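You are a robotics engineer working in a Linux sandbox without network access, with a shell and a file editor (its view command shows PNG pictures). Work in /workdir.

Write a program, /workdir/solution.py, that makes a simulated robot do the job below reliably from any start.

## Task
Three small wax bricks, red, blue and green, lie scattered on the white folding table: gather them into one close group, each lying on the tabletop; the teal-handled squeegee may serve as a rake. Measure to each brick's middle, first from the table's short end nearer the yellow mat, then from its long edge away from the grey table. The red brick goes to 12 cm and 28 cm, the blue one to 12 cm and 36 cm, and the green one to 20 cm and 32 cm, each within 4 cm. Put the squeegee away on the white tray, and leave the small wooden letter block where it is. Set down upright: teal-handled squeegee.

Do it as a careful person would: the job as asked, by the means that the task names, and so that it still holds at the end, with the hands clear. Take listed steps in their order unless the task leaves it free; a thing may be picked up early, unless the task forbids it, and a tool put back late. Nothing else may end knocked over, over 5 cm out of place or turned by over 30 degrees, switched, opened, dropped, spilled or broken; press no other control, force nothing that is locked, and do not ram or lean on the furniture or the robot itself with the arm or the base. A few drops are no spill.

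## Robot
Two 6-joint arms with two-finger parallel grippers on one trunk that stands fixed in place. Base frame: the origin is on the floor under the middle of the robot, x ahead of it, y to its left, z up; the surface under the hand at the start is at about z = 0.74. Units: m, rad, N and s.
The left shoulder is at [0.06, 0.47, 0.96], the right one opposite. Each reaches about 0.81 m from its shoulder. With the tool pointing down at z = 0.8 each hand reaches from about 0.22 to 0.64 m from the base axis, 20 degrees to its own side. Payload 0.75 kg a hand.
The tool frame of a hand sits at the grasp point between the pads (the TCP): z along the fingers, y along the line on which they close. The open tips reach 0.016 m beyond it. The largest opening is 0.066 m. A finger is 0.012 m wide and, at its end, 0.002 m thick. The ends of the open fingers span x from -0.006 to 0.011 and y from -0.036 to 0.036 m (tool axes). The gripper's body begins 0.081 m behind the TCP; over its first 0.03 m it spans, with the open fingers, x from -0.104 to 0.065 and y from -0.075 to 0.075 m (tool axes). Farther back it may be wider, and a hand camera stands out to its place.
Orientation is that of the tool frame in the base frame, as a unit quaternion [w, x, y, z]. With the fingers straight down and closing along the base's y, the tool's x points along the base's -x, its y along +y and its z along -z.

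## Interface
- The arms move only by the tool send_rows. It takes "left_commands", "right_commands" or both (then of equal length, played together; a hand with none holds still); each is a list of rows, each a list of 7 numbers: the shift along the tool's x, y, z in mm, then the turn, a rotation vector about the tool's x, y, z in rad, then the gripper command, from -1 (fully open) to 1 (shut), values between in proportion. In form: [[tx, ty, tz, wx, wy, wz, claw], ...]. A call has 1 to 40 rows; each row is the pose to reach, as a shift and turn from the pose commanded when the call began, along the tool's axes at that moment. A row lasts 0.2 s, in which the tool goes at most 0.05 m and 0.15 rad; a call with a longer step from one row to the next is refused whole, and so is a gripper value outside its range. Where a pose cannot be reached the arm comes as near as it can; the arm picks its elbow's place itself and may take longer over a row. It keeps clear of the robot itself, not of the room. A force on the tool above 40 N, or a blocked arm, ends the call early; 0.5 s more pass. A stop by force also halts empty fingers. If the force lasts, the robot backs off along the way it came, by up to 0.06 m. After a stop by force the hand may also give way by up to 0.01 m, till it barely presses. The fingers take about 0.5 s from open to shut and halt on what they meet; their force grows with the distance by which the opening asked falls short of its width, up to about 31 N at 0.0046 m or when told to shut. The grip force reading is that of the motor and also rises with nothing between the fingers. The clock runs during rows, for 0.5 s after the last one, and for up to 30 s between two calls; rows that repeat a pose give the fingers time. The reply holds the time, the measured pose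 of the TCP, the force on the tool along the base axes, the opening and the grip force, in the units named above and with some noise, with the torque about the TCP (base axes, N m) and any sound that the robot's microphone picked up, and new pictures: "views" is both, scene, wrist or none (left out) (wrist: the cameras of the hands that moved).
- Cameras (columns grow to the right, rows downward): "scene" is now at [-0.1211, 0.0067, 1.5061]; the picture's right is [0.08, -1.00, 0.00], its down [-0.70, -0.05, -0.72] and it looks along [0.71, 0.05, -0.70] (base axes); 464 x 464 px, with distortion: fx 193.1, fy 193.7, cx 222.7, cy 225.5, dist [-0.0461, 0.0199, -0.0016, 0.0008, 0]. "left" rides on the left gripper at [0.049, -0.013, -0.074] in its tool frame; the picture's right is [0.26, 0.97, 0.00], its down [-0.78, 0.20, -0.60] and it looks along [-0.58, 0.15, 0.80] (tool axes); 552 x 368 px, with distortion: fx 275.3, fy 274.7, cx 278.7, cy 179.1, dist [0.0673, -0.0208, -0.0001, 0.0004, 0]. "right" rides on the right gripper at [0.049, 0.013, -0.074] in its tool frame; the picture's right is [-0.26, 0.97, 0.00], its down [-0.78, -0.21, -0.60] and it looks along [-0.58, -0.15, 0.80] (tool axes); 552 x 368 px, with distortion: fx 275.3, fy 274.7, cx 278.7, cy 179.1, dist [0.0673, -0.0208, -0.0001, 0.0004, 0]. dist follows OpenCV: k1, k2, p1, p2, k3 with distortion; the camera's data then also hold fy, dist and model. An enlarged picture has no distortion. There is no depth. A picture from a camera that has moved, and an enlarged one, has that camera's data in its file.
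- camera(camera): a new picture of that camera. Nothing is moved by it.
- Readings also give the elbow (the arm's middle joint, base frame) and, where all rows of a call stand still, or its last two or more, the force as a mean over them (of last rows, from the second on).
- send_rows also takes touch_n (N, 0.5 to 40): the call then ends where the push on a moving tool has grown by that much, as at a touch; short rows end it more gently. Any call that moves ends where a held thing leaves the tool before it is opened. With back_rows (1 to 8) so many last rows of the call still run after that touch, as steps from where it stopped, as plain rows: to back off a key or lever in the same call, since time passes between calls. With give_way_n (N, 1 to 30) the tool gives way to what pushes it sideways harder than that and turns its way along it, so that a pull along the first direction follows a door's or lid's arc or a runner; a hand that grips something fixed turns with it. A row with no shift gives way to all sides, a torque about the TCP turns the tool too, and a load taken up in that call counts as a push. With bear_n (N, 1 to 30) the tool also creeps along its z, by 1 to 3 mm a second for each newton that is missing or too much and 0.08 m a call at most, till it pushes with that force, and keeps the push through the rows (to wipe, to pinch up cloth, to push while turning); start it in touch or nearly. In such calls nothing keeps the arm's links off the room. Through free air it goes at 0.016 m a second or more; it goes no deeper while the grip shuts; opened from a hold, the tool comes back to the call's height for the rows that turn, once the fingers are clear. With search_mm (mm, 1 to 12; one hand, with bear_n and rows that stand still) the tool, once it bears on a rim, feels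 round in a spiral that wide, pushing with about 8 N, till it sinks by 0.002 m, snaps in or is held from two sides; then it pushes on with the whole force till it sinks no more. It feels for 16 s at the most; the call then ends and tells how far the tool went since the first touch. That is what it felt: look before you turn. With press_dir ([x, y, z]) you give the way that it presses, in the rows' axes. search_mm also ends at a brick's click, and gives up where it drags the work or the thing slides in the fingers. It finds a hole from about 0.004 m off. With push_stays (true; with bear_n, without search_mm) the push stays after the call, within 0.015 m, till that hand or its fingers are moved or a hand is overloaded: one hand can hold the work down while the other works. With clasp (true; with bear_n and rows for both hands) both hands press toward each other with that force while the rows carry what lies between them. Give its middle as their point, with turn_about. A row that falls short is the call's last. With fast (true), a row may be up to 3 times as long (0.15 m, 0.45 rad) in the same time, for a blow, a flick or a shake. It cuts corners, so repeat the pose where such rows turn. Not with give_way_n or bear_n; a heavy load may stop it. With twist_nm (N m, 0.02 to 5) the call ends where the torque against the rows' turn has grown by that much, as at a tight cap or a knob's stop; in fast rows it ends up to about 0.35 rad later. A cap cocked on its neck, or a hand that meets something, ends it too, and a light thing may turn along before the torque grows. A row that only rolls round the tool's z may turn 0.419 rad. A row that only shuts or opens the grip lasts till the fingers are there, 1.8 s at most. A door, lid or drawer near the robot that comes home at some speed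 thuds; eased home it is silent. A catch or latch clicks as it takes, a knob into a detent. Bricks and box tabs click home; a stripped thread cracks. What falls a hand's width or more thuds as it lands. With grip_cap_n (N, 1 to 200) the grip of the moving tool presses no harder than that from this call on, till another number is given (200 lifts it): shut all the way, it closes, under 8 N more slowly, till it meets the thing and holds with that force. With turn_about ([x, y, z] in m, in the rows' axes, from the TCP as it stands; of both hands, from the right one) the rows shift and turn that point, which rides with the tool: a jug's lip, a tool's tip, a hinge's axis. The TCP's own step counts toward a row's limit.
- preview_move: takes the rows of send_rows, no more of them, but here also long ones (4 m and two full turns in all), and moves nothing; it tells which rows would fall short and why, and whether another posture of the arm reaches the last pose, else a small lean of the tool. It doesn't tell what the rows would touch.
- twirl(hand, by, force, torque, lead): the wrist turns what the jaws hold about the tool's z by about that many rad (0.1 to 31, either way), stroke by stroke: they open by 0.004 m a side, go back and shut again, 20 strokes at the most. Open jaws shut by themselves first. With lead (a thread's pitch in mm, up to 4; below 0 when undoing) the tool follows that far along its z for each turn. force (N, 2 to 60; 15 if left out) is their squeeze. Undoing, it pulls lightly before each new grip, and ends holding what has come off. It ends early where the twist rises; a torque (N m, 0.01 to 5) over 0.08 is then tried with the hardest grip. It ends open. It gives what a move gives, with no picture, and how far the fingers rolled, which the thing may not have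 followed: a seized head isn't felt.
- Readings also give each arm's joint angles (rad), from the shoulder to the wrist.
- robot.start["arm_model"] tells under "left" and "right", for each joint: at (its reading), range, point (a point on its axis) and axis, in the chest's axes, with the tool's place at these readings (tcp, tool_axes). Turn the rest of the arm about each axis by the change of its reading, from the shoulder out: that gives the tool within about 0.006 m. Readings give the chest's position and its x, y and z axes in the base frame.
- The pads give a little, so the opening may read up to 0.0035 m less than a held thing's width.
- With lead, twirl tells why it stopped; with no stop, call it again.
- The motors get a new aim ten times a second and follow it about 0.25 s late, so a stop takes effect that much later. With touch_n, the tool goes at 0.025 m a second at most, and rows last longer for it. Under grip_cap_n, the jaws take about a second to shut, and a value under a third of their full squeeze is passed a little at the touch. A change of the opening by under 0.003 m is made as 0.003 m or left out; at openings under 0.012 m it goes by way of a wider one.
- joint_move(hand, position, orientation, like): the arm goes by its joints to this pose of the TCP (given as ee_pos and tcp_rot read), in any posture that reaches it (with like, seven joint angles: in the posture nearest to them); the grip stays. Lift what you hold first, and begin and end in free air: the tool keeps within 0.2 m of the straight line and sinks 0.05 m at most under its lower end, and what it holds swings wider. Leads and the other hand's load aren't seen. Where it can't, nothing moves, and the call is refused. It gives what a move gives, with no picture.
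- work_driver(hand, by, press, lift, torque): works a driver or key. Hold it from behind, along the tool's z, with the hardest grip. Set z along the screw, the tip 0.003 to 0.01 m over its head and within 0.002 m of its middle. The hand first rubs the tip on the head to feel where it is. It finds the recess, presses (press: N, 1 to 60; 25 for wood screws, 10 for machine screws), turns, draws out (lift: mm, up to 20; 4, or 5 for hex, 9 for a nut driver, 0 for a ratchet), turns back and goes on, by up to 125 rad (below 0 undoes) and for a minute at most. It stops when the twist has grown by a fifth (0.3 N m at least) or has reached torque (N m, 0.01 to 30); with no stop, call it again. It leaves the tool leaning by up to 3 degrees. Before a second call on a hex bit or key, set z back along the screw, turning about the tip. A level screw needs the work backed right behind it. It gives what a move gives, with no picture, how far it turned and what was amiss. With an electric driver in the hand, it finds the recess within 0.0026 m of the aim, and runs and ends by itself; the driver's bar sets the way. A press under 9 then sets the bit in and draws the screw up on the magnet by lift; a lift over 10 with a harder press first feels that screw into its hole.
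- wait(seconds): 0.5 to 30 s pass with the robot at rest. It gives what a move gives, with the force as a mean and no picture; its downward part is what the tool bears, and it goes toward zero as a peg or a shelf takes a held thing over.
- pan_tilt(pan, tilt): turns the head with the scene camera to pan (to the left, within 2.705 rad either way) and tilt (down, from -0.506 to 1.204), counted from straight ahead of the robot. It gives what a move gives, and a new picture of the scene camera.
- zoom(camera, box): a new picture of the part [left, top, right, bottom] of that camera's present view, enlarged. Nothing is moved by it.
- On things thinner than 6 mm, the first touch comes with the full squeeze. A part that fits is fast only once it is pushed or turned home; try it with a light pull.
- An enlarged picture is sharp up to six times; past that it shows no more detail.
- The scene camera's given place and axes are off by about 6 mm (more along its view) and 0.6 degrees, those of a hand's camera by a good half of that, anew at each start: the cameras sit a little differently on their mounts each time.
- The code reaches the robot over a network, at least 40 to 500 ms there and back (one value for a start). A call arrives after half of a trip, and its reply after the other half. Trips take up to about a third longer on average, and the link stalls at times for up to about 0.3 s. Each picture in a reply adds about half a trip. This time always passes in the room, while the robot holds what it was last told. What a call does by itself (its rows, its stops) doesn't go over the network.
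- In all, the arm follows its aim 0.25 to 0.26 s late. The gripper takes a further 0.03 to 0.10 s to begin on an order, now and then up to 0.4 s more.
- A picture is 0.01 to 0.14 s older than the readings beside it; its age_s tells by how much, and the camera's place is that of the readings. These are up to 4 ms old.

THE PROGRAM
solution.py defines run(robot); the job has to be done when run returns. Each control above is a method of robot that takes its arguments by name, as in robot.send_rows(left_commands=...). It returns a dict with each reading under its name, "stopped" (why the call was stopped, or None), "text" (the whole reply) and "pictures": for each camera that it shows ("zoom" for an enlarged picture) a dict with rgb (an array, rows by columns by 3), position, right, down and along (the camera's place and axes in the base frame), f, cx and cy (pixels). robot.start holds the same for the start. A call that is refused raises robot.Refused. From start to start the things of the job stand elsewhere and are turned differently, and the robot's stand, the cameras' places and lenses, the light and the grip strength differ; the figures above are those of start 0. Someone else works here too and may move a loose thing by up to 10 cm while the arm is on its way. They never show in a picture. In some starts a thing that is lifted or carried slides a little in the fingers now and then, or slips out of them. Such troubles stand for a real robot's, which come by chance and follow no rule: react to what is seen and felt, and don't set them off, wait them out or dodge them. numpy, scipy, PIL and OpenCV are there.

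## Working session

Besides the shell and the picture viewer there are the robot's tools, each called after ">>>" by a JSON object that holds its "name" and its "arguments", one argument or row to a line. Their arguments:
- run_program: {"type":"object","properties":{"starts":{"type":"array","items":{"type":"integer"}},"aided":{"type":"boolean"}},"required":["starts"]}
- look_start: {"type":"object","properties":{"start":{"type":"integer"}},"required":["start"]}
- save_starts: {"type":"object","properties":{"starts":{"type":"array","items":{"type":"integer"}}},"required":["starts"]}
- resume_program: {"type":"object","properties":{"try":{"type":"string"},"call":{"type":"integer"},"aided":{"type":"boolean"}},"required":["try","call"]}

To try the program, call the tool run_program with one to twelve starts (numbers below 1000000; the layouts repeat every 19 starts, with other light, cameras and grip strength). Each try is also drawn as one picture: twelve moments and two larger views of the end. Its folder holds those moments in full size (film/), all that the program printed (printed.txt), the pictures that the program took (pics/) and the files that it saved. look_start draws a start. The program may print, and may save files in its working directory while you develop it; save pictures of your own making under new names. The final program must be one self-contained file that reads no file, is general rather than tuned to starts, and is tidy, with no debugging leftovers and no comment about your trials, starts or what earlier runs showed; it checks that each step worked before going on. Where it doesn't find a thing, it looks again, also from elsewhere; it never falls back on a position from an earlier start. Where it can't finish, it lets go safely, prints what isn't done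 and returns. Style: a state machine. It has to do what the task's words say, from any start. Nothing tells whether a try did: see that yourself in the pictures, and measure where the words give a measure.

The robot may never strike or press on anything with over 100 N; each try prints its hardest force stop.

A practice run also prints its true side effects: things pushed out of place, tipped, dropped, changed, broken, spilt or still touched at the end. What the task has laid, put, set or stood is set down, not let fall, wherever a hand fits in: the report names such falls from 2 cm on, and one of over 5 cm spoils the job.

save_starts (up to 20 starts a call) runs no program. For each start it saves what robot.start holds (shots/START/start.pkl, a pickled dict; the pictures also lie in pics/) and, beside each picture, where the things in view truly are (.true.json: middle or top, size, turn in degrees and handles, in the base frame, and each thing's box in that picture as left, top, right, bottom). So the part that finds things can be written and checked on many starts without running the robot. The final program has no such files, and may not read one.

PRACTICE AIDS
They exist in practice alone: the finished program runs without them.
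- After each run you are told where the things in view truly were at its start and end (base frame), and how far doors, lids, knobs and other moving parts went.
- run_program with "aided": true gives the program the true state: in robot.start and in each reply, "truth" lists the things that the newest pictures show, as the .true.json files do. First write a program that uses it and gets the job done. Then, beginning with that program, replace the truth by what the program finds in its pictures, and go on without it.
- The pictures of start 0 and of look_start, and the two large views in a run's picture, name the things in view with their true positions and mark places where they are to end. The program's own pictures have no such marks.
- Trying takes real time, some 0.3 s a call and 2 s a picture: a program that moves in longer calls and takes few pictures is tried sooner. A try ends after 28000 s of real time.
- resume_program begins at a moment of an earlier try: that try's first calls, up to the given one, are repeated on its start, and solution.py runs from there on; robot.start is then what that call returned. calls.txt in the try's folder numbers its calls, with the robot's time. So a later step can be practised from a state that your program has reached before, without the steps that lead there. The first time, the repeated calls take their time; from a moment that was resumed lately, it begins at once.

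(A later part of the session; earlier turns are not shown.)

```bash
cd /workdir && cat p2_arm.py dbg.py build.sh lg.sh pk.py
```

```text
# ----------------------------------------------------------------------- arm

class Arm:
    """Kinematics and motion of one arm, with the joints' friction taken up ahead of each move."""

    JOINTS = [0, 1, 3, 4, 5, 6]
    FULL_OPENING = 0.066
    WRIST_TO_TCP = 0.2
    ARM_LENGTH = 0.606

    def __init__(self, robot, side):
        self.robot, self.side = robot, side
        start = robot.start
        model = start["arm_model"][side]
        chest, origin = np.array(start["chest axes"]).T, np.array(start["chest position"])
        self.zero = np.array(model["at"])[self.JOINTS]
        self.limits = np.array(model["range"])[self.JOINTS]
        self.points = np.array(model["point"])[self.JOINTS] @ chest.T + origin
        axes = np.array(model["axis"])[self.JOINTS] @ chest.T
        self.axes = axes / np.linalg.norm(axes, axis=1, keepdims=True)
        self.tcp_zero = chest @ model["tcp"] + origin
        self.rot_zero = Rotation.from_matrix(chest @ np.array(model["tool_axes"]).T).as_matrix()
        self.shoulder = self.points[1]
        self.slack = np.zeros(6)
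        self.claw = -1.0
        self.read(start)
        self.aim = self.pos, self.rot

    def read(self, reply):
        w, x, y, z = reply[self.side + "_tcp_rot"]
        self.pos = np.array(reply[self.side + "_ee_pos"])
        self.rot = Rotation.from_quat([x, y, z, w]).as_matrix()
        self.joints = np.array(reply[self.side + "_joint angles"])[self.JOINTS]
        self.opening = reply[self.side + "_opening"]
        self.lifted_by = reply[self.side + "_wrist_force"][2]
        self.stopped = reply["stopped"]

    def forward(self, joints):
        """The tool's place and axes, and the Jacobian."""
        rot, shift, points, axes = np.eye(3), np.zeros(3), [], []
        for point, axis, step in zip(self.points, self.axes, turn(self.axes * (joints - self.zero)[:, None])):
            points.append(rot @ point + shift)
            axes.append(rot @ axis)
            shift = shift + rot @ (point - step @ point)
            rot = rot @ step
        pos = rot @ self.tcp_zero + shift
        return pos, rot @ self.rot_zero, np.vstack([np.cross(axes, pos - np.array(points)).T, np.array(axes).T])

    def inverse(self, pos, rot, seed):
        joints = seed.copy()
        for _ in range(40):
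            p, r, jacobian = self.forward(joints)
            error = np.r_[pos - p, turn_of(rot @ r.T)]
            if np.abs(error).max() < 2e-5:
                break
            step = np.linalg.solve(jacobian.T @ jacobian + 1e-6 * np.eye(6), jacobian.T @ error)
            joints += step * min(1.0, 0.4 / np.abs(step).max())
            joints[2] = max(joints[2], 0.15)
        return joints

    def stretch(self, pos, rot):
        return np.linalg.norm(pos - self.WRIST_TO_TCP * rot[..., 2] - self.shoulder, axis=-1)

    def reach_at(self, rise, strained):
        """How far out the wrist may go at `rise` over the shoulder, with the elbow bent and the shoulder short of its stop."""
        stretch, upper_arm = (0.59, 0.185) if strained else (0.578, 0.23)
        link = self.ARM_LENGTH / 2
        drop = np.clip(link * np.sin(upper_arm) - rise, 0, link)
        return np.minimum(np.sqrt(stretch ** 2 - rise ** 2), link * np.cos(upper_arm) + np.sqrt(link ** 2 - drop ** 2))

    def at_ease(self, pos, rot, strained=False, sideways=False):
        """For a stack of poses: which lie well inside the reach and the wrist's range (if `strained`, only just).

        The wrist bends down, or if allowed `sideways`."""
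        span = pos - self.WRIST_TO_TCP * rot[:, :, 2] - self.shoulder
        stretch, bearing = np.linalg.norm(span, axis=1), np.arctan2(span[:, 1], span[:, 0])
        pitch = np.arcsin(span[:, 2] / stretch) - np.arccos(np.minimum(stretch / self.ARM_LENGTH, 1))
        forearm = turn(np.outer(bearing, UP)) @ turn(np.outer(pitch, [0, -1, 0]))
        along, aside, up = (rot[:, None, :, 2] @ forearm)[:, 0].T
        roll = np.abs(wrap(np.arctan2(-rot[:, 1, 0], -rot[:, 0, 0]) - bearing))
        leaning = rot[:, 2, 2] > -0.99
        if sideways:
            bent = (np.hypot(aside, up) > 0.18) & (up < 0.6 * np.abs(aside))
        else:
            bent = ~leaning | (rot[:, 2, 2] < np.sin(pitch - 0.3 + 0.1 * strained))
        within = (stretch > 0.19) & (np.hypot(span[:, 0], span[:, 1]) < self.reach_at(span[:, 2], strained))
        return within & bent & (along > -0.416) & (roll < np.where(leaning, 2.0, 2.75))

    def drawn_in(self, pos, rot, strained=False):
        """`pos`, shifted towards the shoulder as far as is needed to keep the arm bent."""
        span = pos - self.WRIST_TO_TCP * rot[:, 2] - self.shoulder
        excess = np.hypot(*span[:2]) - self.reach_at(span[2], strained) + (0.0 if strained else 0.005)
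        return pos - max(excess, 0.0) * towards(heading_of(span))

    def posture(self, pos, rot):
        """Joint angles for a pose, elbow up and wrist bent down or sideways; None where it is out of reach."""
        if not 0.15 < self.stretch(pos, rot) < 0.595:
            return None
        wrist = pos - self.WRIST_TO_TCP * rot[:, 2]
        swing = wrap(heading_of(wrist - self.shoulder) - heading_of(self.points[4] - self.shoulder))
        seed = self.zero.copy()
        seed[0] += swing * self.axes[0, 2]
        seed[5] += turn_of((yawed(swing) @ self.rot_zero).T @ rot)[2] * (self.axes[5] @ self.rot_zero[:, 2])
        joints = self.inverse(pos, rot, seed)
        joints[[3, 5]] = wrap(joints[[3, 5]] + np.pi * (joints[4] < 0))
        joints[4] = abs(joints[4])
        inside = np.all(joints > self.limits[:, 0] + 0.01) and np.all(joints < self.limits[:, 1] - 0.01)
        return joints if inside and joints[4] > 0.08 and abs(joints[3]) < 2.4 else None

    def _slack_range(self, pos):
        """How far each joint's command must lead before the joint follows, backward and forward."""
        shoulder = 0.002 + 0.048 * min(flat_distance(pos, self.shoulder), 0.58)
        return (-np.array([0.002, shoulder, 0.008, 0.003, 0.004, 0.003]),
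                np.array([0.002, 0.010, 0.010, 0.003, 0.004, 0.003]))

    def _send(self, rows):
        try:
            self.read(self.robot.send_rows(**{self.side + "_commands": [[float(v) for v in row] for row in rows]}))
        except self.robot.Refused:
            self.stopped = "refused"
        if self.stopped:
            self.slack[:] = 0.0
            self.aim = self.pos, self.rot

    def move(self, pos, rot, pace=0.03, in_touch=False):
        """A straight move at `pace` m a row; False where it is out of reach or was stopped.

        In free air it counts from the reading, which takes out the last move's error; in touch from the last aim."""
        goal = self.posture(pos, rot)
        if goal is None:
            return False
        here, turned = self.aim if in_touch else (self.pos, self.rot)
        joints = start = self.inverse(here, turned, self.joints)
        count = int(max(np.linalg.norm(pos - here) / pace, np.abs(goal - start)[[0, 3, 5]].sum() / 0.11,
                        np.linalg.norm(turn_of(turned.T @ rot)) / 0.09)) + 1
        aims = [self.forward(joints + self.slack)[:2]]
        for share in np.arange(1, count + 1) / count:
            place = here + share * (pos - here)
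            reached = self.inverse(place, self.forward(start + share * (goal - start))[1], joints)
            self.slack = np.clip(self.slack + 12 * (reached - joints), *self._slack_range(place))
            joints = reached
            (p, r), (q, s) = aims[-1], self.forward(joints + self.slack)[:2]
            parts = int(max(np.linalg.norm(q - p) / 0.045, np.linalg.norm(turn_of(r.T @ s)) / 0.135)) + 1
            aims += [(p + (q - p) * k / parts, r @ turn(turn_of(r.T @ s) * k / parts)) for k in range(1, parts + 1)]
        self.aim = pos, rot
        for first in range(0, len(aims) - 1, 20):
            p, r = aims[first]
            self._send([[*(1000 * r.T @ (q - p)), *turn_of(r.T @ s), self.claw] for q, s in aims[first + 1:first + 21]])
            if self.stopped:
                return False
        return True

    def touch_down(self, depth, way=-UP):
        """Step along `way` until the tool bears on something; False where it doesn't within `depth`."""
        free = np.clip(self.lifted_by, 4.0, 6.5)
        count = int(np.ceil(depth / 0.003))
        for _ in range(count):
            pos, rot = self.aim
            if not self.move(self.drawn_in(pos + depth / count * way, rot, strained=True), rot, in_touch=True):
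                return bool(self.stopped)
            if self.lifted_by > free + 4.0 or self.pos[2] - self.aim[0][2] > 0.015:
                return True
        return False

    def ease_off(self, lift=0.0):
        """Stop pressing on what the tool touches, and rise by `lift`."""
        self.move(self.drawn_in(self.pos + lift * UP, self.aim[1], strained=True), self.aim[1], in_touch=True)

    def settle(self, pos, rot, pace=0.03):
        """Move, and correct once what the soft joints leave over."""
        return self.move(pos, rot, pace) and (np.linalg.norm(self.pos - pos) < 0.005 or self.move(pos, rot, pace))

    def set_opening(self, width):
        self.claw = float(np.clip(1 - 2 * width / self.FULL_OPENING, -1, 1))
        self._send([[0] * 6 + [self.claw]] * 2)


# ---- debugging (development only)
import pickle, time
np.set_printoptions(precision=3, suppress=True, linewidth=200)
class Spy:
    def __init__(self, robot):
        self._r, self.start, self.Refused, self.n, self.clock = robot, robot.start, robot.Refused, 0, 0
        self.truth, self.last, self.state = robot.start.get("truth"), {}, None
        pickle.dump({k: v for k, v in robot.start.items() if k != "pictures"}, open("start.pkl", "wb"))
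    def __getattr__(self, name):
        f = getattr(self._r, name)
        def call(**kw):
            r = f(**kw); self.n += 1
            self.clock = r.get("clock", self.clock)
            if r.get("truth"): self.truth = r["truth"]
            if r.get("stopped"): print(f"   #{self.n} STOPPED", r["stopped"])
            for line in r["text"].splitlines():
                if "sound" in line or "microphone" in line or "heard" in line: print(f"   #{self.n} SOUND", line)
            for k in r:
                if k.startswith(("left_", "right_")): self.last[k] = r[k]
            if r.get("pictures") and SAVE:
                pickle.dump(dict(self.last, state=self.state, **{k: v for k, v in r.items() if k in ("pictures", "truth")}), open(f"pic{self.n:03d}.pkl", "wb"))
            return r
        return call
def _show(t):
    return "None" if t is None else f"{t.name} {t.pos} hd {np.degrees(t.heading):.0f} tilt {np.degrees(t.tilt):.1f} mis {t.misfit:.2f}"
def _run(self):
    state = self.find_table
    while state:
        name = state.__name__
        print(f"[{self.robot.clock:.0f}s #{self.robot.n}] {name}")
        self.robot.state = (name, self.plan and (self.plan.arm.side, self.plan.thing.name), {n: (t.pos, t.rot) for n, t in self.things.items()}, self.mend,
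                            self.table and (self.table.corner, self.table.rot), getattr(self.plan, "target", None) and (self.plan.target.pos, self.plan.target.rot))
        state = state()
        if name == "survey":
            for t in self.things.values(): print("     ", _show(t))
        if name == "choose" and self.plan and state != self.finish:
            p = self.plan
            if isinstance(p, Carry): print("   PLAN carry", p.arm.side, f"lean {np.degrees(p.grip.lean):.0f} cost {p.cost:.1f} final {p.final}{' RAKE %d' % len(p.stroke) if p.stroke else ''}", _show(p.thing), "->", _show(p.target))
            else: print("   PLAN draw", p.arm.side, f"lean {np.degrees(np.arccos(-p.aim_at(p.thing)[1][2,2])):.0f} inward {1000*np.hypot(*p.spot[:2]):.0f} cost {p.cost:.1f}", _show(p.thing), p.shift)
        if name == "grip": print("    opening", self.plan.arm.opening); self.zpick = self.plan.arm.pos[2] - self.plan.thing.pos[2]
        if name == "set_down":
            p = self.plan; print(f"    LAND {p.thing.name} {state.__name__} {1000 * (p.arm.pos[2] - p.grip.tool(p.target.pos + self.offset, p.target.rot)[0][2]):.1f} {1000 * (p.arm.pos[2] - p.target.pos[2] - self.zpick):.1f}")
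Job.run = _run
_glance = Job.glance
def glance(self, *a, **k):
    old = dict(self.things); r = _glance(self, *a, **k)
    for n, t in self.things.items():
        if t is not old.get(n): print(f"    #{self.robot.n} MOVED", _show(old.get(n)), "->", _show(t))
    return r
Job.glance = glance
_slid = Job.slid_by
def slid_by(self, grip):
    r = _slid(self, grip)
    print(f"    #{self.robot.n} {'SLID' if r > 0.012 else 'held'} {r * 1000:.0f} grip {grip.pos * 1000}")
    return r
Job.slid_by = slid_by
_sight = Job.sight
def sight(self, arm, thing, *a, **k):
    s = _sight(self, arm, thing, *a, **k)
    print(f"    #{self.robot.n} sight", _show(s), "" if s is None else f"off {(s.pos - thing.pos) * 1000} up {np.degrees(s.rot[:2, 2])}")
    return s
Job.sight = sight
_asd = Job.as_set_down
def as_set_down(self):
    s = _asd(self); tr = {t["name"]: t for t in (self.robot.truth or [])}
    print(f"    #{self.robot.n} SEAT", _show(s), "" if s is None else f"foot-tray {(s.foot - self.things['tray'].pos)[:2] * 1000}")
    q, t = tr.get("teal-handled squeegee"), tr.get("gesso tray")
    if q and t: print("        TRUE", (np.array(q["centre"]) - t["centre"]) * 1000, "tilt", q.get("tilt"), "askew", (q["yaw"] - t["yaw"]) % 180 - 90)
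    return s
Job.as_set_down = as_set_down
_move = Arm.move
def move(self, pos, rot, *a, **k):
    ok = _move(self, pos, rot, *a, **k)
    if MOVES or not ok: print(f"      #{self.robot.n} move {self.side} {pos} ok {ok} err {np.round((self.pos - pos) * 1000, 1)} str {self.stretch(pos, rot):.3f} F {self.robot.last[self.side + '_wrist_force']} op {self.opening}")
    return ok
Arm.move = move
SAVE, MOVES = True, True
def run(robot):
    import io, sys, contextlib, traceback
    log = io.StringIO()
    with contextlib.redirect_stdout(log):
        try:
            job = Job(Spy(robot)); job.run()
        except Exception:
            print("CRASH", traceback.format_exc())
    open("log.txt", "w").write(log.getvalue())
    pickle.dump((job.robot.truth, {n: (t.pos, t.rot) for n, t in job.things.items()}, job.table and (job.table.corner, job.table.rot)), open("end.pkl", "wb"))
    print("attempts", dict(job.attempts), "\n".join(l[:75] for l in log.getvalue().splitlines() if any(w in l for w in ("RAKE", "CRASH", "Error", "Not done", "MOVED", "STOPPED", "SOUND", "SLID")))[:500])
#!/bin/bash
cd /workdir
cat $(ls p[0-9]*.py | LC_ALL=C sort) > solution.py
[ -n "$DEBUG" ] && cat dbg.py >> solution.py
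python3 -m py_compile solution.py && wc -l solution.py
#!/bin/bash
# lg.sh dir : short log
grep -v -E "move |held " $1/log.txt | grep -v -E "^\[.*(choose|survey|let_go|grip|reach|carry|set_down|touch|slide)$" | grep -v -E "^      (tray|red|blue|green|squeegee|block)" | cut -c1-${2:-175}
import sys,pickle,cv2,numpy as np,glob
# pk.py dir cols scale n n n ... : montage of saved pictures
d,cols,sc=sys.argv[1],int(sys.argv[2]),float(sys.argv[3]); L=[]
for n in sys.argv[4:]:
    dd=d
    if ':' in n: dd,n=n.split(':'); dd=glob.glob(f'runs/*_start{dd}')[-1] if dd.isdigit() else dd
    r=pickle.load(open(f'{dd}/pic{int(n):03d}.pkl','rb'))
    for k,p in r['pictures'].items():
        c=np.zeros((464,552,3),np.uint8); i=p['rgb'][...,::-1]; c[:i.shape[0],:i.shape[1]]=i
        c=cv2.resize(c,None,fx=sc,fy=sc,interpolation=cv2.INTER_AREA); cv2.putText(c,f"{dd.split('start')[-1]}:{n} {r['state'][0] if r.get('state') else ''}",(3,14),0,0.5,(255,0,255),1); L.append(c)
while len(L)%cols: L.append(np.zeros_like(L[0]))
cv2.imwrite('my/a.png',np.vstack([np.hstack(L[i:i+cols]) for i in range(0,len(L),cols)]))
```

```bash
cd /workdir && cat p1b_table.py p1c_things.py p1d_tray.py
```

```text
def sketch_table(view):
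    """The table's place to a few centimetres: a bright band of its width that ends at a darker wall."""
    ahead, across = np.meshgrid(np.arange(0.45, 1.7, 0.02), np.arange(-1.0, 1.0, 0.005), indexing="ij")
    gap, best = int(Table.WIDTH / 0.005), (0.0, 0.0, 0.0)
    for yaw in np.radians(np.arange(-10, 10.1, 1.0)):
        grey = np.nan_to_num(view.sample(view.grey, Table(0, 0, yaw).point(ahead, across)))
        rise = np.clip(grey[:, 6:] - grey[:, :-6], -0.15, 0.15).mean(axis=0)
        score = np.minimum(rise[:-gap], -rise[gap:]) + 0.25 * (rise[:-gap] - rise[gap:])
        best = max(best, (score.max(), across[0, 3 + score.argmax()], yaw))
    strength, right, yaw = best
    frame = Table(0, 0, yaw)
    ahead, across = np.meshgrid(np.arange(1.6, 2.6, 0.01), right + np.linspace(0.1, 0.64, 30), indexing="ij")
    grey = view.sample(view.grey, frame.point(ahead, across))
    fall = np.median(np.nan_to_num(grey[:-6] - grey[6:]), axis=1)
    if strength < 0.04 or fall.max() < 0.03:
        return None
    return Table(*frame.point(ahead[3 + fall.argmax(), 0] - Table.LENGTH, right)[:2], yaw)


# The table's lines: which coordinate is fixed on it, its value, and the way out of the table (0 for the fold).
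RIGHT_EDGE, LEFT_EDGE = (1, 0.0, -1), (1, Table.WIDTH, 1)
NEAR_END, FOLD, FAR_END = (0, 0.0, -1), (0, Table.LENGTH / 2, 0), (0, Table.LENGTH, 1)


def line_marks(view, table, line, reach):
    """Rays (camera axes) to where the picture shows one of the table's lines, each followed by that line."""
    axis, value, outward = line
    steps = np.linspace(-reach, reach, 61) * (outward or 1) * (2 if line == FAR_END else 1)
    marks = []
    for station in np.arange(0.12, 1.72, 0.05) if axis else np.arange(0.08, 0.68, 0.03):
        grid = np.meshgrid(value + steps, station + np.linspace(-0.015, 0.015, 7))
        points = table.point(*(grid[::-1] if axis else grid))
        grey = view.sample(view.grey, points).mean(axis=0)
        if not np.isfinite(grey).all() or grey[:8].mean() < 0.65 or (axis == 0 and grey.min() < 0.4):
            continue
        if outward:
            edge = np.r_[0, 0, grey[:-4] - grey[4:], 0, 0]
            first = int(np.argmax(edge > 0.5 * edge.max()))
            index = first + int(edge[first:first + 8].argmax())
        else:
            edge = np.median(grey) - grey
            index = int(edge.argmax())
        if edge[index] > 0.025 and 2 < index < 58:
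            marks.append((*(points[3, index] - view.pos) @ view.rot, *line))
    return marks


def fit_table(zoom, table):
    """The table's place and the scene camera's correction that make its outline true to size; None if they can't.

    `zoom` gives an enlarged view of some points."""
    state = np.r_[table.corner[:2], heading_of(table.rot[:, 0]), np.zeros(6)]
    spread = np.r_[np.inf, np.inf, 0.01, [0.007] * 3, [0.01] * 3]
    whole = zoom(table.patch(-0.15, 2.0))
    views = {RIGHT_EDGE: whole, LEFT_EDGE: whole, FAR_END: whole}

    def errors(state):
        whole.correct(state[3:])
        places = Table(*state[:3]).measure(whole.along_rays(marks[:, :3], TABLE_Z))
        axis, value = marks[:, 3].astype(int), marks[:, 4]
        blur = np.where(axis == 0, 0.004 + 0.004 * value, 0.003)
        return np.r_[(places[np.arange(len(marks)), axis] - value) / blur, state / spread]

    for step, reach in enumerate((0.06, 0.03, 0.07, 0.03, 0.02)):
        if step == 2:
            views.update({NEAR_END: whole, FOLD: zoom(table.patch(0.8, 1.0))})
        for view in views.values():
            view.correct(state[3:])
        marks = np.array([mark for line, view in views.items() for mark in line_marks(view, table, line, reach)])
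        if len(marks) < 40:
            return None
        state = least_squares(errors, state, loss="cauchy", x_scale=0.01).x
        table = Table(*state[:3])
    good = Counter(tuple(line) for line in marks[np.abs(errors(state)[:len(marks)]) < 2, 3:])
    return (table, state[3:]) if min(good[RIGHT_EDGE], good[LEFT_EDGE], good[NEAR_END] + good[FOLD]) >= 10 else None


def box_points(size, rounding, middle=(0, 0, 0)):
    signs = np.array([[a, b, c] for a in (-1, 1) for b in (-1, 1) for c in (-1, 1)])
    bulges = np.array([[1, 0, 0], [0, 1, 0], [0, 0, 1], [1, 1, 0], [1, 0, 1], [0, 1, 1]])
    bulges = bulges / np.linalg.norm(bulges, axis=1, keepdims=True)
    return (signs[:, None] * (np.array(size) / 2 - rounding + rounding * bulges)).reshape(-1, 3) + middle


class Kind:
    """A thing's size (long side first) and the colour (hues from, to, least saturation) and shape of its coloured part."""

    def __init__(self, size, colour=None, shape=None):
        self.size, self.colour, self.shape = np.array(size), colour, shape


BRICK_SIZE = (0.060, 0.044, 0.018)
BRICKS = ("red", "blue", "green")
KINDS = {
    "red": Kind(BRICK_SIZE, (335, 12, 0.30), box_points(BRICK_SIZE, 0.003)),
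    "blue": Kind(BRICK_SIZE, (199, 235, 0.25), box_points(BRICK_SIZE, 0.003)),
    "green": Kind(BRICK_SIZE, (70, 140, 0.15), box_points(BRICK_SIZE, 0.003)),
    "squeegee": Kind((0.130, 0.032, 0.070), (165, 200, 0.23), box_points((0.130, 0.032, 0.056), 0.0005, (0, 0, 0.007))),
    "block": Kind((0.050, 0.034, 0.023), (14, 42, 0.16), box_points((0.050, 0.034, 0.023), 0.0005)),
    "tray": Kind((0.160, 0.130, 0.018)),
}


class Thing:
    """A thing's pose. From a picture, also the shares of its silhouette that disagree with it and that don't show."""

    def __init__(self, name, pos, rot, misfit=0.0, unseen=0.0, size=None):
        self.name, self.pos, self.rot, self.misfit, self.unseen = name, pos, rot, misfit, unseen
        self.size = KINDS[name].size if size is None else np.array(size)

    @property
    def heading(self):
        return heading_of(self.rot[:, 0])

    @property
    def tilt(self):
        return float(np.arccos(np.clip(self.rot[2, 2], -1, 1)))

    @property
    def tipped(self):
        return self.tilt > 0.7

    @property
    def foot(self):
        return self.pos - self.rot[:, 2] * self.size[2] / 2

    @property
    def height(self):
        return float(np.abs(self.rot[2]) @ self.size)

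    def clearance(self, points):
        """Distance of each point from the thing's box."""
        outside = np.abs((points - self.pos) @ self.rot) - self.size / 2
        return np.linalg.norm(np.maximum(outside, 0), axis=-1) + np.minimum(outside.max(axis=-1), 0)


def filled_out(view, mask, colour):
    """The mask filled out to the washed-out colour that borders on it, and also over glare; each only where it adds to it."""
    tinted = cv2.connectedComponents(view.coloured((*colour[:2], 0.55 * colour[2])).astype(np.uint8))[1]
    tinted = np.isin(tinted, tinted[mask])
    _, labels, stats, _ = cv2.connectedComponentsWithStats((view.grey > 1.06).astype(np.uint8))
    beside = np.unique(labels[cv2.dilate(mask.astype(np.uint8), np.ones((15, 15), np.uint8)) > 0])
    glare = np.isin(labels, [i for i in beside if i > 0 and 0.05 < stats[i, cv2.CC_STAT_AREA] / mask.sum() < 8])
    for pixels in (tinted, tinted | glare):
        hull = cv2.convexHull(cv2.findNonZero(pixels.astype(np.uint8)))
        filled = cv2.fillConvexPoly(np.zeros(mask.shape, np.uint8), hull, 1) > 0
        if filled.sum() > 1.1 * mask.sum():
            yield filled
            mask = filled


def patches(view, name, allowed):
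    """Masks of what has this thing's colour where `allowed` holds, largest first; parts of one thing are joined."""
    kind = KINDS[name]
    coloured = view.coloured(kind.colour).astype(np.uint8)
    count, labels, stats, middles = cv2.connectedComponentsWithStats(cv2.morphologyEx(coloured, cv2.MORPH_OPEN, np.ones((3, 3), np.uint8)))
    places, areas = view.on_plane(middles, TABLE_Z + kind.size[2] / 2), stats[:, cv2.CC_STAT_AREA]
    left = [i for i in np.argsort(-areas) if i > 0 and areas[i] >= 25 and allowed(places[i])]
    found = []
    while left and len(found) < 3:
        group = [i for i in left if flat_distance(places[i], places[left[0]]) < kind.size[0] and areas[i] > 0.05 * areas[left[0]]]
        left = [i for i in left if i not in group]
        found.append(np.isin(labels, group))
    return found and found + list(filled_out(view, found[0], kind.colour))


def free_outline(view, name, mask):
    """The mask's outline without the stretches along the picture's rim, the robot's black parts or other things."""
    covers = (view.value < 0.36) & (view.saturation < 0.25)
    for other in set(BRICKS + ("squeegee",)) - {name}:
        covers |= view.coloured(KINDS[other].colour) & ~mask
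    hidden = cv2.dilate(cv2.morphologyEx(covers.astype(np.uint8), cv2.MORPH_OPEN, np.ones((4, 4), np.uint8)), np.ones((7, 7), np.uint8))
    hidden[:2], hidden[-2:], hidden[:, :2], hidden[:, -2:] = 1, 1, 1, 1
    contours, _ = cv2.findContours(mask.astype(np.uint8), cv2.RETR_EXTERNAL, cv2.CHAIN_APPROX_NONE)
    pixels = np.vstack([contour[:, 0] for contour in contours])
    pixels = pixels[hidden[pixels[:, 1], pixels[:, 0]] == 0]
    return view.straighten(pixels[::len(pixels) // 120 + 1]), hidden.astype(bool)


def outline_errors(view, outline, points):
    """How many pixels each outline point lies outside the silhouette of the convex body of `points`."""
    local = (points - view.pos) @ view.rot
    flat = local[:, :2] / np.maximum(local[:, 2:], 0.005) * view.focal
    hull = flat[cv2.convexHull(flat.astype(np.float32), returnPoints=False)[:, 0]]
    edges = np.roll(hull, -1, axis=0) - hull
    normals = edges[:, ::-1] * [1, -1] / (np.linalg.norm(edges, axis=1, keepdims=True) + 1e-9)
    return (outline @ normals.T - (normals * hull).sum(axis=1)).max(axis=1) + 0.5


def fit_thing(view, name, mask, guesses, spread):
    """The pose whose silhouette best matches the mask, within about `spread` (shift, turn) of one of the guesses."""
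    shape = KINDS[name].shape
    outline, hidden = free_outline(view, name, mask)
    if len(outline) < 20:
        return None

    def pose(change, guess):
        level = yawed(heading_of(guess[1][:, 0]))
        return guess[0] + level @ change[:3], turn(level @ change[3:]) @ guess[1]

    def errors(change, guess):
        pos, rot = pose(change, guess)
        off = outline_errors(view, outline, shape @ rot.T + pos)
        return np.r_[np.sign(off) * np.sqrt(np.log1p(off ** 2)) * np.sqrt(30 / len(off)), change / spread]

    guesses = sorted(guesses, key=lambda guess: np.sum(errors(np.zeros(6), guess) ** 2))[:3]
    fits = [(least_squares(errors, np.zeros(6), args=(guess,), x_scale=[0.01] * 3 + [0.2] * 3, max_nfev=40), guess) for guess in guesses]
    fit, guess = min(fits, key=lambda pair: pair[0].cost)
    pos, rot = pose(fit.x, guess)
    hidden |= (view.saturation > 0.28) & ~mask
    silhouette = view.silhouette(shape @ rot.T + pos)
    return Thing(name, pos, rot, misfit=((silhouette != mask) & ~hidden).sum() / mask.sum(),
                 unseen=(silhouette & ~mask).sum() / max(silhouette.sum(), 1))


def resting_guesses(view, name, mask, floor, roll):
    lie, coloured_middle = turn([roll, 0, 0]), KINDS[name].shape.mean(axis=0)
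    height = floor + np.abs(lie[2]) @ KINDS[name].size / 2
    middle = view.on_plane([columns.mean(), rows.mean()], height + (lie @ coloured_middle)[2])
    return [(middle - rot @ coloured_middle, rot) for rot in turn(np.outer(np.arange(12) * np.pi / 12, UP)) @ lie]


def find_thing(view, name, allowed, spread, floor=TABLE_Z):
    """The thing resting on `floor`, upright or, where that fits much better, on its side; None where nothing fits."""
    def best_fit(roll):
        fits = [fit_thing(view, name, mask, resting_guesses(view, name, mask, floor, roll), spread) for mask in masks]
        return min((fit for fit in fits if fit and fit.misfit < 0.45), key=lambda fit: fit.misfit + 0.5 * fit.unseen, default=None)

    masks = patches(view, name, allowed)
    upright = best_fit(0.0)
    if upright and upright.misfit < 0.15:
        return upright
    lying = best_fit(np.pi / 2)
    return lying if lying and lying.misfit < (0.4 * upright.misfit if upright else 0.2) else upright


def refit(view, name, guesses, spread):
    """The thing near one of the guessed poses; None unless it fits well."""
    fits = [fit_thing(view, name, mask, guesses, spread) for mask in patches(view, name, lambda place: True)[:1]]
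    return next((fit for fit in fits if fit and fit.misfit < 0.15), None)


def has_left(view, thing, allowed):
    """Whether most of what shows of a thing lies outside the place where it was."""
    masks = patches(view, thing.name, allowed)
    was = view.silhouette(box_points(thing.size + 0.008, 0.0) @ thing.rot.T + thing.pos)
    return bool(masks) and (masks[0] & ~was).sum() > max(0.3 * masks[0].sum(), 40)


SCENE_SPREAD = np.array([1, 1, 0.001, 0.004, 0.004, 10])
HAND_SPREAD = np.array([1, 1, 0.008, 0.05, 0.05, 10])
HELD_SPREAD = np.array([0.01, 0.002, 0.03, 0.015, 0.15, 0.015])
SET_DOWN_SPREAD = np.array([0.02, 0.02, 0.002, 0.1, 0.03, 0.1])


def find_tray(view, table, known=None):
    """The white tray: a light rim with shade outside it and a dark wall inside it.

    Where it is `known` to have stood, less of it needs to show."""
    cell, half = 0.002, 290
    length, width, height = KINDS["tray"].size
    offsets = np.arange(-half, half + 1) * cell
    along, across = np.meshgrid(0.38 + offsets, Table.WIDTH / 2 + offsets)
    pale = np.where((view.value < 0.36) | ((view.saturation > 0.25) & view.coloured((60, 15, 0.25))), np.nan, view.grey)
    top = view.sample(pale, table.point(along, across, height))
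    weight = ((along > 0.02) & (along < 0.8) & (across > 0.02) & (across < Table.WIDTH - 0.02)).astype(np.float32)
    if known:
        weight *= 1 + (np.linalg.norm(table.point(along, across, height / 2) - known.pos, axis=-1) < 0.012)
    best = (0.0, None, None)
    for degrees in range(0, 180, 3):
        spin = cv2.getRotationMatrix2D((half, half), degrees, 1)
        grey = cv2.warpAffine(top, spin, top.shape, borderValue=np.nan)
        score = np.zeros_like(grey)
        for axis, reach, side in ((1, length / 2, width), (0, width / 2, length)):
            for sign in (-1, 1):
                outside, rim, wall, floor = (np.roll(grey, -sign * round((reach - inward) / cell), axis)
                                             for inward in (-0.004, 0.005, 0.013, 0.021))
                evidence = np.clip(rim - outside, -0.04, 0.1) + np.clip(np.minimum(rim, floor) - wall, -0.02, 0.1)
                span = int((side - 0.03) / cell) | 1
                score += cv2.blur(np.nan_to_num(evidence), (1, span) if axis else (span, 1))
        score *= cv2.warpAffine(weight, spin, top.shape)
        row, column = np.unravel_index(score.argmax(), score.shape)
        if score[row, column] > best[0]:
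            best = (score[row, column], (cv2.invertAffineTransform(spin) @ [column, row, 1] - half) * cell, np.radians(degrees))
    score, shift, heading = best
    if score < 0.3:
        return None
    return Thing("tray", table.point(0.38 + shift[0], Table.WIDTH / 2 + shift[1], height / 2), table.rot @ yawed(heading))
```

```bash
cd /workdir && ls runs/021_start61 | head -100 && cut -c1-220 runs/021_start61/log.txt | head -150
```

```text
calls.txt
end.pkl
film
film.png
log.txt
pic001.pkl
pic002.pkl
pic003.pkl
pic004.pkl
pic007.pkl
pic008.pkl
pic010.pkl
pic017.pkl
pic019.pkl
pic021.pkl
pic023.pkl
pic025.pkl
pic027.pkl
pic029.pkl
pic031.pkl
pic032.pkl
pic042.pkl
pic047.pkl
pic050.pkl
pic051.pkl
pic053.pkl
pic060.pkl
pic062.pkl
pic064.pkl
pic066.pkl
pic068.pkl
pic070.pkl
pic072.pkl
pic074.pkl
pic076.pkl
pic078.pkl
pic080.pkl
pic082.pkl
pic084.pkl
pic086.pkl
pic088.pkl
pic089.pkl
pic105.pkl
pic107.pkl
pic109.pkl
pic111.pkl
pic113.pkl
pic115.pkl
pic117.pkl
pic119.pkl
pic121.pkl
pic123.pkl
pic125.pkl
pic127.pkl
pic129.pkl
pic131.pkl
pic132.pkl
pic137.pkl
pic143.pkl
pic146.pkl
pic147.pkl
pic149.pkl
pic156.pkl
pic158.pkl
pic160.pkl
pic162.pkl
pic164.pkl
pic166.pkl
pic168.pkl
pic170.pkl
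pic172.pkl
pic174.pkl
pic176.pkl
pic178.pkl
pic180.pkl
pic182.pkl
pic184.pkl
pic186.pkl
pic188.pkl
pic189.pkl
pic204.pkl
pic206.pkl
pic208.pkl
pic210.pkl
pic212.pkl
pic214.pkl
pic216.pkl
pic218.pkl
pic220.pkl
pic222.pkl
pic224.pkl
pic226.pkl
pic228.pkl
pic230.pkl
pic231.pkl
pic238.pkl
pic244.pkl
pic247.pkl
pic248.pkl
pic250.pkl
[0s #0] find_table
[69s #3] survey
      tray [0.414 0.302 0.749] hd 126 tilt 0.0 mis 0.00
      block [ 0.752 -0.073  0.752] hd 98 tilt 0.0 mis 0.07
      red [0.391 0.019 0.749] hd 87 tilt 0.0 mis 0.05
      blue [0.735 0.137 0.749] hd 25 tilt 0.0 mis 0.07
      green [ 0.592 -0.052  0.749] hd 163 tilt 0.0 mis 0.06
      squeegee [ 0.389 -0.214  0.775] hd 84 tilt 0.0 mis 0.09
[69s #4] choose
   PLAN carry right lean 0 cost 13.6 final False squeegee [ 0.389 -0.214  0.775] hd 84 tilt 0.0 mis 0.00 -> squeegee [ 0.375 -0.175  0.775] hd 100 tilt 0.0 mis 0.00
[69s #4] reach
      #5 move right [ 0.389 -0.211  0.96 ] ok True err [-0.1 -1.4  1.2] str 0.464 F [-12.7, -10.6, -4.1] op 0.0658
      #6 move right [ 0.389 -0.211  0.898] ok True err [-0.6  0.3  1.6] str 0.441 F [1.6, 2.8, 5.8] op 0.0658
    #8 sight squeegee [ 0.389 -0.218  0.772] hd 85 tilt 1.7 mis 0.02 off [ 0.47  -4.205 -3.162] up [1.447 0.822]
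      #9 move right [ 0.392 -0.214  0.85 ] ok True err [-2.  -0.3 -3.2] str 0.434 F [0.0, 1.0, 6.0] op 0.0658
    #10 sight squeegee [ 0.391 -0.218  0.773] hd 84 tilt 1.7 mis 0.03 off [1.971 0.032 1.895] up [0.701 1.538]
      #11 move right [ 0.392 -0.215  0.788] ok True err [ 1.2 -0.2  1.4] str 0.425 F [4.3, 2.2, 5.7] op 0.0658
      #12 move right [ 0.392 -0.215  0.785] ok True err [ 0.4 -0.2  1.1] str 0.424 F [1.7, 1.6, 4.6] op 0.0658
      #13 move right [ 0.392 -0.215  0.782] ok True err [ 0.7 -0.1  0.2] str 0.424 F [2.0, 1.5, 5.2] op 0.0658
      #14 move right [ 0.392 -0.215  0.779] ok True err [0.9 0.1 0.6] str 0.424 F [0.9, 1.5, 4.8] op 0.0658
      #15 move right [ 0.392 -0.215  0.776] ok True err [0.9 0.2 0.7] str 0.424 F [-0.1, 1.7, 5.4] op 0.0658
[85s #15] grip
    #17 held -1 grip [2.585 0.263 2.389]
    opening 0.0315
[87s #17] carry
      #18 move right [ 0.393 -0.216  0.807] ok True err [ 1.2 -0.5 -3.5] str 0.427 F [-2.8, -1.9, -10.3] op 0.0315
    #19 held -0 grip [2.584 0.11  2.174]
      #20 move right [ 0.39  -0.208  0.807] ok True err [ 0.1 -0.3  0.5] str 0.428 F [-2.2, -2.6, -11.5] op 0.0315
    #21 held -1 grip [2.556 0.653 1.206]
      #22 move right [ 0.38  -0.184  0.807] ok True err [ 0.7 -1.2  4.3] str 0.434 F [-8.4, -11.1, 4.3] op 0.0315
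    #23 SLID 36 grip [ 7.991 -0.662 37.532]
[92s #23] carry
      #24 move right [ 0.381 -0.186  0.842] ok True err [-0.8  1.2 -4.1] str 0.438 F [-0.7, -1.5, -11.3] op 0.0315
    #25 held -0 grip [ 8.155 -0.825 37.329]
      #26 move right [ 0.381 -0.181  0.842] ok True err [-0.5 -0.4  0. ] str 0.441 F [-0.8, -2.0, -11.7] op 0.0315
    #27 held 0 grip [ 7.367 -0.656 37.648]
      #28 move right [ 0.38  -0.166  0.842] ok True err [0.6 0.9 2.9] str 0.449 F [-11.8, -11.9, -2.1] op 0.0315
    #29 held 1 grip [ 6.801 -0.393 38.393]
      #30 move right [ 0.38  -0.161  0.842] ok True err [ 0.5  1.7 -0.7] str 0.452 F [-12.2, -11.5, -0.6] op 0.0315
    #31 held 0 grip [ 7.225 -0.549 38.576]
[97s #32] set_down
      #33 move right [ 0.38  -0.162  0.825] ok True err [-1.8 -0.7 -1.2] str 0.447 F [3.1, 3.6, 4.5] op 0.0315
      #34 move right [ 0.38  -0.162  0.822] ok True err [-1.8 -0.8 -1.4] str 0.447 F [2.4, 2.0, 4.0] op 0.0315
      #35 move right [ 0.38  -0.162  0.819] ok True err [-2.  -1.  -0.5] str 0.446 F [2.7, 2.8, 4.2] op 0.0315
      #36 move right [ 0.38  -0.162  0.816] ok True err [-1.7 -0.7 -0.8] str 0.446 F [2.2, 1.7, 4.4] op 0.0315
      #37 move right [ 0.38  -0.162  0.813] ok True err [-1.3 -0.8 -0.2] str 0.446 F [1.4, 2.7, 5.8] op 0.0315
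      #38 move right [ 0.38  -0.162  0.81 ] ok True err [-1.2  0.2  2. ] str 0.445 F [-0.6, 0.8, 8.4] op 0.0315
      #39 move right [ 0.38  -0.162  0.807] ok True err [-1.1  0.5  4.5] str 0.445 F [1.7, 2.2, 13.5] op 0.0315
    LAND squeegee let_go -1.5 34.8
[106s #39] let_go
      #40 move right [ 0.379 -0.162  0.811] ok True err [-1.2 -0.2 -0.1] str 0.445 F [13.7, 11.3, -6.3] op 0.0315
    #42 SEAT squeegee [ 0.374 -0.166  0.776] hd 100 tilt 1.1 mis 0.04 foot-tray [ -39.273 -467.82 ]
        TRUE [ -39. -464.   26.] tilt 0 askew -27.0
      #43 move right [ 0.378 -0.162  0.819] ok True err [-2.7 -0.5 -1.6] str 0.445 F [9.5, 9.1, -7.5] op 0.0542
[110s #43] survey
      #44 move right [ 0.375 -0.163  0.898] ok True err [2.9 0.4 0.3] str 0.461 F [-2.0, -1.4, -9.0] op 0.0542
      #45 move right [ 0.378 -0.162  0.96 ] ok True err [-1.   1.   0.3] str 0.486 F [0.0, -1.3, -8.5] op 0.0542
      #46 move right [ 0.34 -0.47  1.02] ok True err [ 0.4  0.5 -1.2] str 0.382 F [0.6, 0.3, -10.4] op 0.0661
      tray [0.414 0.302 0.749] hd 126 tilt 0.0 mis 0.00
      block [ 0.752 -0.073  0.752] hd 98 tilt 0.0 mis 0.07
      red [0.391 0.019 0.749] hd 87 tilt 0.0 mis 0.05
      blue [0.736 0.137 0.749] hd 24 tilt 0.0 mis 0.07
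      green [ 0.591 -0.052  0.749] hd 162 tilt 0.0 mis 0.04
      squeegee [ 0.376 -0.167  0.775] hd 100 tilt 0.0 mis 0.11
[117s #47] choose
   PLAN carry left lean 44 cost 13.5 final False RAKE 9 squeegee [ 0.376 -0.167  0.775] hd -80 tilt 0.0 mis 0.00 -> squeegee [0.682 0.079 0.775] hd -16 tilt 0.0 mis 0.00
[117s #47] reach
      #48 move left [0.329 0.005 0.96 ] ok True err [-1.   3.  -2.1] str 0.573 F [-13.7, 22.9, -6.5] op 0.0661
      #49 move left [ 0.354 -0.036  0.883] ok True err [-1.2 -1.1 -2.2] str 0.463 F [7.9, -10.0, -1.7] op 0.0661
    #51 sight squeegee [ 0.388 -0.166  0.779] hd -78 tilt 1.8 mis 0.04 off [11.886  0.617  4.152] up [-0.01   1.793]
      #52 move left [ 0.367 -0.065  0.851] ok True err [0.7 0.1 4.3] str 0.484 F [-9.3, 13.2, 5.3] op 0.0661
    #53 sight squeegee [ 0.387 -0.167  0.778] hd -79 tilt 2.0 mis 0.02 off [-0.563 -1.269 -0.738] up [0.873 1.83 ]
      #54 move left [ 0.377 -0.11   0.807] ok True err [ 0.1 -0.4 -2.8] str 0.528 F [-11.2, 16.5, 5.5] op 0.0661
      #55 move left [ 0.377 -0.112  0.805] ok True err [ 0.3 -1.3 -2.1] str 0.530 F [-12.6, 16.8, 6.0] op 0.0661
      #56 move left [ 0.378 -0.115  0.803] ok True err [ 0.9 -1.3 -2.4] str 0.532 F [-12.4, 17.2, 6.9] op 0.0661
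      #57 move left [ 0.378 -0.117  0.8  ] ok True err [ 0.1 -0.7 -2.7] str 0.534 F [-12.8, 17.4, 5.8] op 0.0661
      #58 move left [ 0.378 -0.119  0.798] ok True err [-0.1 -0.9 -1.9] str 0.536 F [-12.3, 17.9, 5.7] op 0.0661
[136s #58] grip
    #60 held -1 grip [-45.609  -2.117  20.162]
    opening 0.0315
[137s #60] carry
      #61 move left [ 0.378 -0.121  0.827] ok True err [ -1.3   4.1 -12.5] str 0.538 F [14.6, -19.4, -12.0] op 0.0315
    #62 held -0 grip [-45.022  -1.274  20.667]
      #63 move left [ 0.418 -0.089  0.827] ok True err [1.  0.2 0.7] str 0.537 F [-0.5, 1.1, -11.5] op 0.0315
    #64 held 0 grip [-45.948  -2.096  20.144]
      #65 move left [ 0.432 -0.079  0.829] ok True err [-0.8 -0.8  0.9] str 0.538 F [-0.2, -0.5, -11.0] op 0.0315
    #66 held -0 grip [-46.209  -1.929  19.927]
      #67 move left [ 0.439 -0.06   0.83 ] ok True err [-0.6 -0.4 -0.2] str 0.527 F [16.8, -20.5, -9.4] op 0.0315
    #68 held 2 grip [-46.367  -1.939  20.352]
      #69 move left [ 0.453 -0.021  0.833] ok True err [-1.   0.6  1.4] str 0.508 F [16.3, -17.2, -8.9] op 0.0315
    #70 held 0 grip [-46.23   -1.568  20.376]
      #71 move left [0.467 0.017 0.835] ok True err [0.1 0.4 0.8] str 0.489 F [16.4, -15.5, -9.1] op 0.0315
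    #72 held -1 grip [-45.867  -1.819  20.568]
      #73 move left [0.481 0.055 0.835] ok True err [-0.4 -0.5 -0.7] str 0.472 F [15.0, -15.7, -8.4] op 0.0315
    #74 held -1 grip [-45.929  -1.739  20.458]
      #75 move left [0.495 0.093 0.835] ok True err [ 0.2 -0.8  0.2] str 0.455 F [15.5, -14.3, -8.9] op 0.0315
    #76 held 1 grip [-46.194  -1.638  20.054]
      #77 move left [0.508 0.131 0.833] ok True err [1.1 0.3 1.5] str 0.439 F [15.1, -11.9, -9.2] op 0.0315
    #78 held 0 grip [-46.247  -1.14   20.089]
      #79 move left [0.515 0.15  0.831] ok True err [-1.1 -0.4  0.5] str 0.432 F [14.3, -12.9, -9.6] op 0.0315
    #80 held 0 grip [-46.16   -1.265  20.303]
      #81 move left [0.549 0.135 0.829] ok True err [0.  0.9 3.8] str 0.466 F [-12.4, 11.2, 2.8] op 0.0315
    #82 held 0 grip [-47.216  -1.084  20.427]
      #83 move left [0.582 0.12  0.827] ok True err [-0.3 -1.9 -1.8] str 0.501 F [-15.2, 13.6, 2.0] op 0.0315
    #84 held 5 grip [-48.984  -0.706  19.237]
      #85 move left [0.616 0.105 0.827] ok True err [0.8 1.3 0.2] str 0.535 F [-17.9, 13.9, 2.6] op 0.0315
    #86 held 0 grip [-49.3    -1.33   19.455]
      #87 move left [0.649 0.089 0.827] ok True err [ 0.9 -0.7 -1. ] str 0.570 F [-23.9, 18.8, 2.9] op 0.0315
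    #88 held 1 grip [-49.292  -0.624  19.736]
[163s #89] set_down
      #90 move left [0.646 0.092 0.809] ok True err [-1.7 -0.2 -8. ] str 0.549 F [19.3, -16.9, -14.1] op 0.0315
      #91 move left [0.646 0.092 0.806] ok True err [-0.4 -0.3 -3.9] str 0.549 F [-3.9, 2.5, 1.2] op 0.0315
      #92 move left [0.646 0.092 0.803] ok True err [-0.  -0.3 -0.6] str 0.549 F [-11.2, 8.1, 4.9] op 0.0315
      #93 move left [0.646 0.092 0.8  ] ok True err [ 0.3 -0.5  1.8] str 0.550 F [-14.2, 10.5, 8.0] op 0.0315
      #94 move left [0.646 0.092 0.797] ok True err [ 0.3 -0.6  1.4] str 0.550 F [-15.0, 11.5, 8.1] op 0.0315
    LAND squeegee rake 1.4 1.3
[171s #94] rake
      #95 move left [0.646 0.091 0.801] ok True err [-0.8 -0.3 -2.9] str 0.550 F [6.8, -4.9, -12.4] op 0.0315
      #96 move left [0.656 0.14  0.801] ok True err [-1.9 -1.1 -4.5] str 0.532 F [18.2, -13.1, -15.1] op 0.0315
      #97 move left [0.657 0.161 0.801] ok True err [0.4 1.  0.6] str 0.525 F [17.9, -11.5, -14.6] op 0.0315
      #98 move left [0.657 0.182 0.801] ok True err [ 0.8 -0.2  0.5] str 0.517 F [18.7, -11.2, -13.8] op 0.0315
      #99 move left [0.655 0.203 0.801] ok True err [-0.3 -0.3  2.3] str 0.508 F [17.9, -9.6, -13.3] op 0.0315
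      #100 move left [0.653 0.223 0.801] ok True err [ 0.5 -0.2 -0.3] str 0.500 F [17.9, -10.1, -14.0] op 0.0315
      #101 move left [0.65  0.244 0.801] ok True err [ 0.4  0.3 -0.1] str 0.491 F [14.3, -6.6, -13.6] op 0.0315
      #102 move left [0.645 0.265 0.801] ok True err [-0.3 -1.7  0.6] str 0.482 F [17.8, -8.9, -14.3] op 0.0315
      #103 move left [0.64  0.285 0.801] ok True err [0.6 0.5 0.3] str 0.472 F [17.7, -8.0, -12.8] op 0.0315
      #104 move left [0.642 0.265 0.801] ok True err [1.  0.8 5. ] str 0.483 F [-15.1, 8.7, 5.1] op 0.0315
    #105 MOVED blue [0.736 0.137 0.749] hd 24 tilt 0.0 mis 0.07 -> blue [0.76  0.184 0.749] hd 169 tilt 0.0 mis 0.06
[183s #105] carry
      #106 move left [0.643 0.266 0.826] ok True err [-1.1  0.1 -4.5] str 0.482 F [15.6, -7.1, -12.5] op 0.0315
    #107 held 5 grip [-49.796  -0.54   20.802]
      #108 move left [0.617 0.227 0.837] ok True err [0.4 0.8 0. ] str 0.490 F [-0.6, 1.2, -11.2] op 0.0315
    #109 held -1 grip [-49.859  -0.389  19.59 ]
      #110 move left [0.59  0.189 0.851] ok True err [-0.3  0.   0.3] str 0.499 F [-1.2, 1.8, -10.4] op 0.0315
    #111 held -1 grip [-49.111  -0.368  19.538]
      #112 move left [0.577 0.17  0.856] ok True err [-1.3 -0.5 -0.2] str 0.504 F [-0.5, 1.8, -12.0] op 0.0315
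    #113 held -2 grip [-48.221  -0.435  19.55 ]
      #114 move left [0.551 0.131 0.864] ok True err [-0.1 -0.1 -1. ] str 0.512 F [-0.1, 0.4, -11.9] op 0.0315
    #115 held -1 grip [-47.507  -0.407  19.302]
      #116 move left [0.524 0.093 0.866] ok True err [1.8 1.4 3. ] str 0.516 F [-8.3, 7.1, -6.6] op 0.0315
    #117 held 1 grip [-48.005  -0.139  19.425]
      #118 move left [0.498 0.054 0.866] ok True err [ 1.2 -1.5  3.2] str 0.517 F [-10.1, 10.1, 1.8] op 0.0315
    #119 held -0 grip [-48.118  -0.989  19.338]
      #120 move left [0.484 0.035 0.864] ok True err [-1.9  0.7 -3.2] str 0.517 F [3.5, -3.6, 4.3] op 0.0315
    #121 held 0 grip [-48.072  -1.073  19.662]
      #122 move left [ 0.458 -0.003  0.856] ok True err [-0.5  2.1 -0.3] str 0.515 F [-8.8, 10.0, 2.9] op 0.0315
    #123 held -2 grip [-47.257  -0.826  19.212]
      #124 move left [ 0.431 -0.042  0.846] ok True err [ 1.6 -1.   0.4] str 0.513 F [1.1, 0.0, 5.2] op 0.0315
    #125 held 0 grip [-47.123  -0.877  19.424]
      #126 move left [ 0.418 -0.061  0.84 ] ok True err [-0.1  0.7  0.8] str 0.513 F [-0.7, 1.5, 4.4] op 0.0315
```

```bash
cd /workdir && python3 pk.py runs/021_start61 3 0.9 47 88 89 105 188 189 204 && grep -n -E "PLAN|MOVED|LAND|rake$" runs/021_start61/log.txt | cut -c1-200
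```

```text
10:   PLAN carry right lean 0 cost 13.6 final False squeegee [ 0.389 -0.214  0.775] hd 84 tilt 0.0 mis 0.00 -> squeegee [ 0.375 -0.175  0.775] hd 100 tilt 0.0 mis 0.00
49:    LAND squeegee let_go -1.5 34.8
66:   PLAN carry left lean 44 cost 13.5 final False RAKE 9 squeegee [ 0.376 -0.167  0.775] hd -80 tilt 0.0 mis 0.00 -> squeegee [0.682 0.079 0.775] hd -16 tilt 0.0 mis 0.00
116:    LAND squeegee rake 1.4 1.3
117:[171s #94] rake
128:    #105 MOVED blue [0.736 0.137 0.749] hd 24 tilt 0.0 mis 0.07 -> blue [0.76  0.184 0.749] hd 169 tilt 0.0 mis 0.06
159:    LAND squeegee let_go 8.5 8.6
176:   PLAN carry left lean 44 cost 15.4 final False RAKE 10 squeegee [ 0.379 -0.174  0.775] hd -85 tilt 0.0 mis 0.00 -> squeegee [0.758 0.257 0.775] hd -27 tilt 0.0 mis 0.00
227:    LAND squeegee rake 10.7 10.5
228:[293s #192] rake
240:    #204 MOVED blue [0.76  0.184 0.749] hd 169 tilt 0.0 mis 0.06 -> blue [0.741 0.165 0.749] hd 146 tilt 0.0 mis 0.06
273:    LAND squeegee let_go 10.8 11.4
290:   PLAN carry left lean 44 cost 17.1 final False RAKE 8 squeegee [ 0.386 -0.183  0.775] hd -72 tilt 0.1 mis 0.00 -> squeegee [0.741 0.231 0.775] hd -34 tilt 0.0 mis 0.00
322:    LAND squeegee let_go 0.4 30.5
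338:   PLAN carry left lean 44 cost 19.1 final False RAKE 8 squeegee [ 0.386 -0.169  0.775] hd -82 tilt 0.0 mis 0.00 -> squeegee [0.741 0.23  0.775] hd -34 tilt 0.0 mis 0.00
391:    LAND squeegee rake -1.1 -0.6
392:[454s #328] rake
402:    #338 MOVED blue [0.738 0.164 0.749] hd 146 tilt 0.0 mis 0.06 -> blue [0.601 0.055 0.749] hd 124 tilt 0.0 mis 0.05
436:    LAND squeegee let_go -0.6 0.1
453:   PLAN carry left lean 35 cost 5.4 final True blue [0.601 0.054 0.749] hd -56 tilt 0.0 mis 0.00 -> blue [0.393 0.104 0.749] hd -135 tilt 0.0 mis 0.00
481:    LAND blue let_go 4.0 2.9
496:   PLAN draw right lean 40 inward 0 cost 3.6 green [ 0.592 -0.052  0.749] hd 163 tilt 0.0 mis 0.06 [-0.118  0.109 -0.   ]
527:   PLAN carry right lean 12 cost 10.1 final False squeegee [ 0.391 -0.177  0.775] hd 98 tilt 0.0 mis 0.00 -> squeegee [ 0.375 -0.05   0.775] hd 160 tilt 0.0 mis 0.00
564:    LAND squeegee let_go 1.5 0.6
581:   PLAN carry left lean 12 cost 4.4 final True squeegee [ 0.377 -0.044  0.775] hd -20 tilt 0.1 mis 0.00 -> squeegee [0.414 0.302 0.787] hd -21 tilt 0.0 mis 0.00
629:    LAND squeegee centre -0.1 -0.9
```

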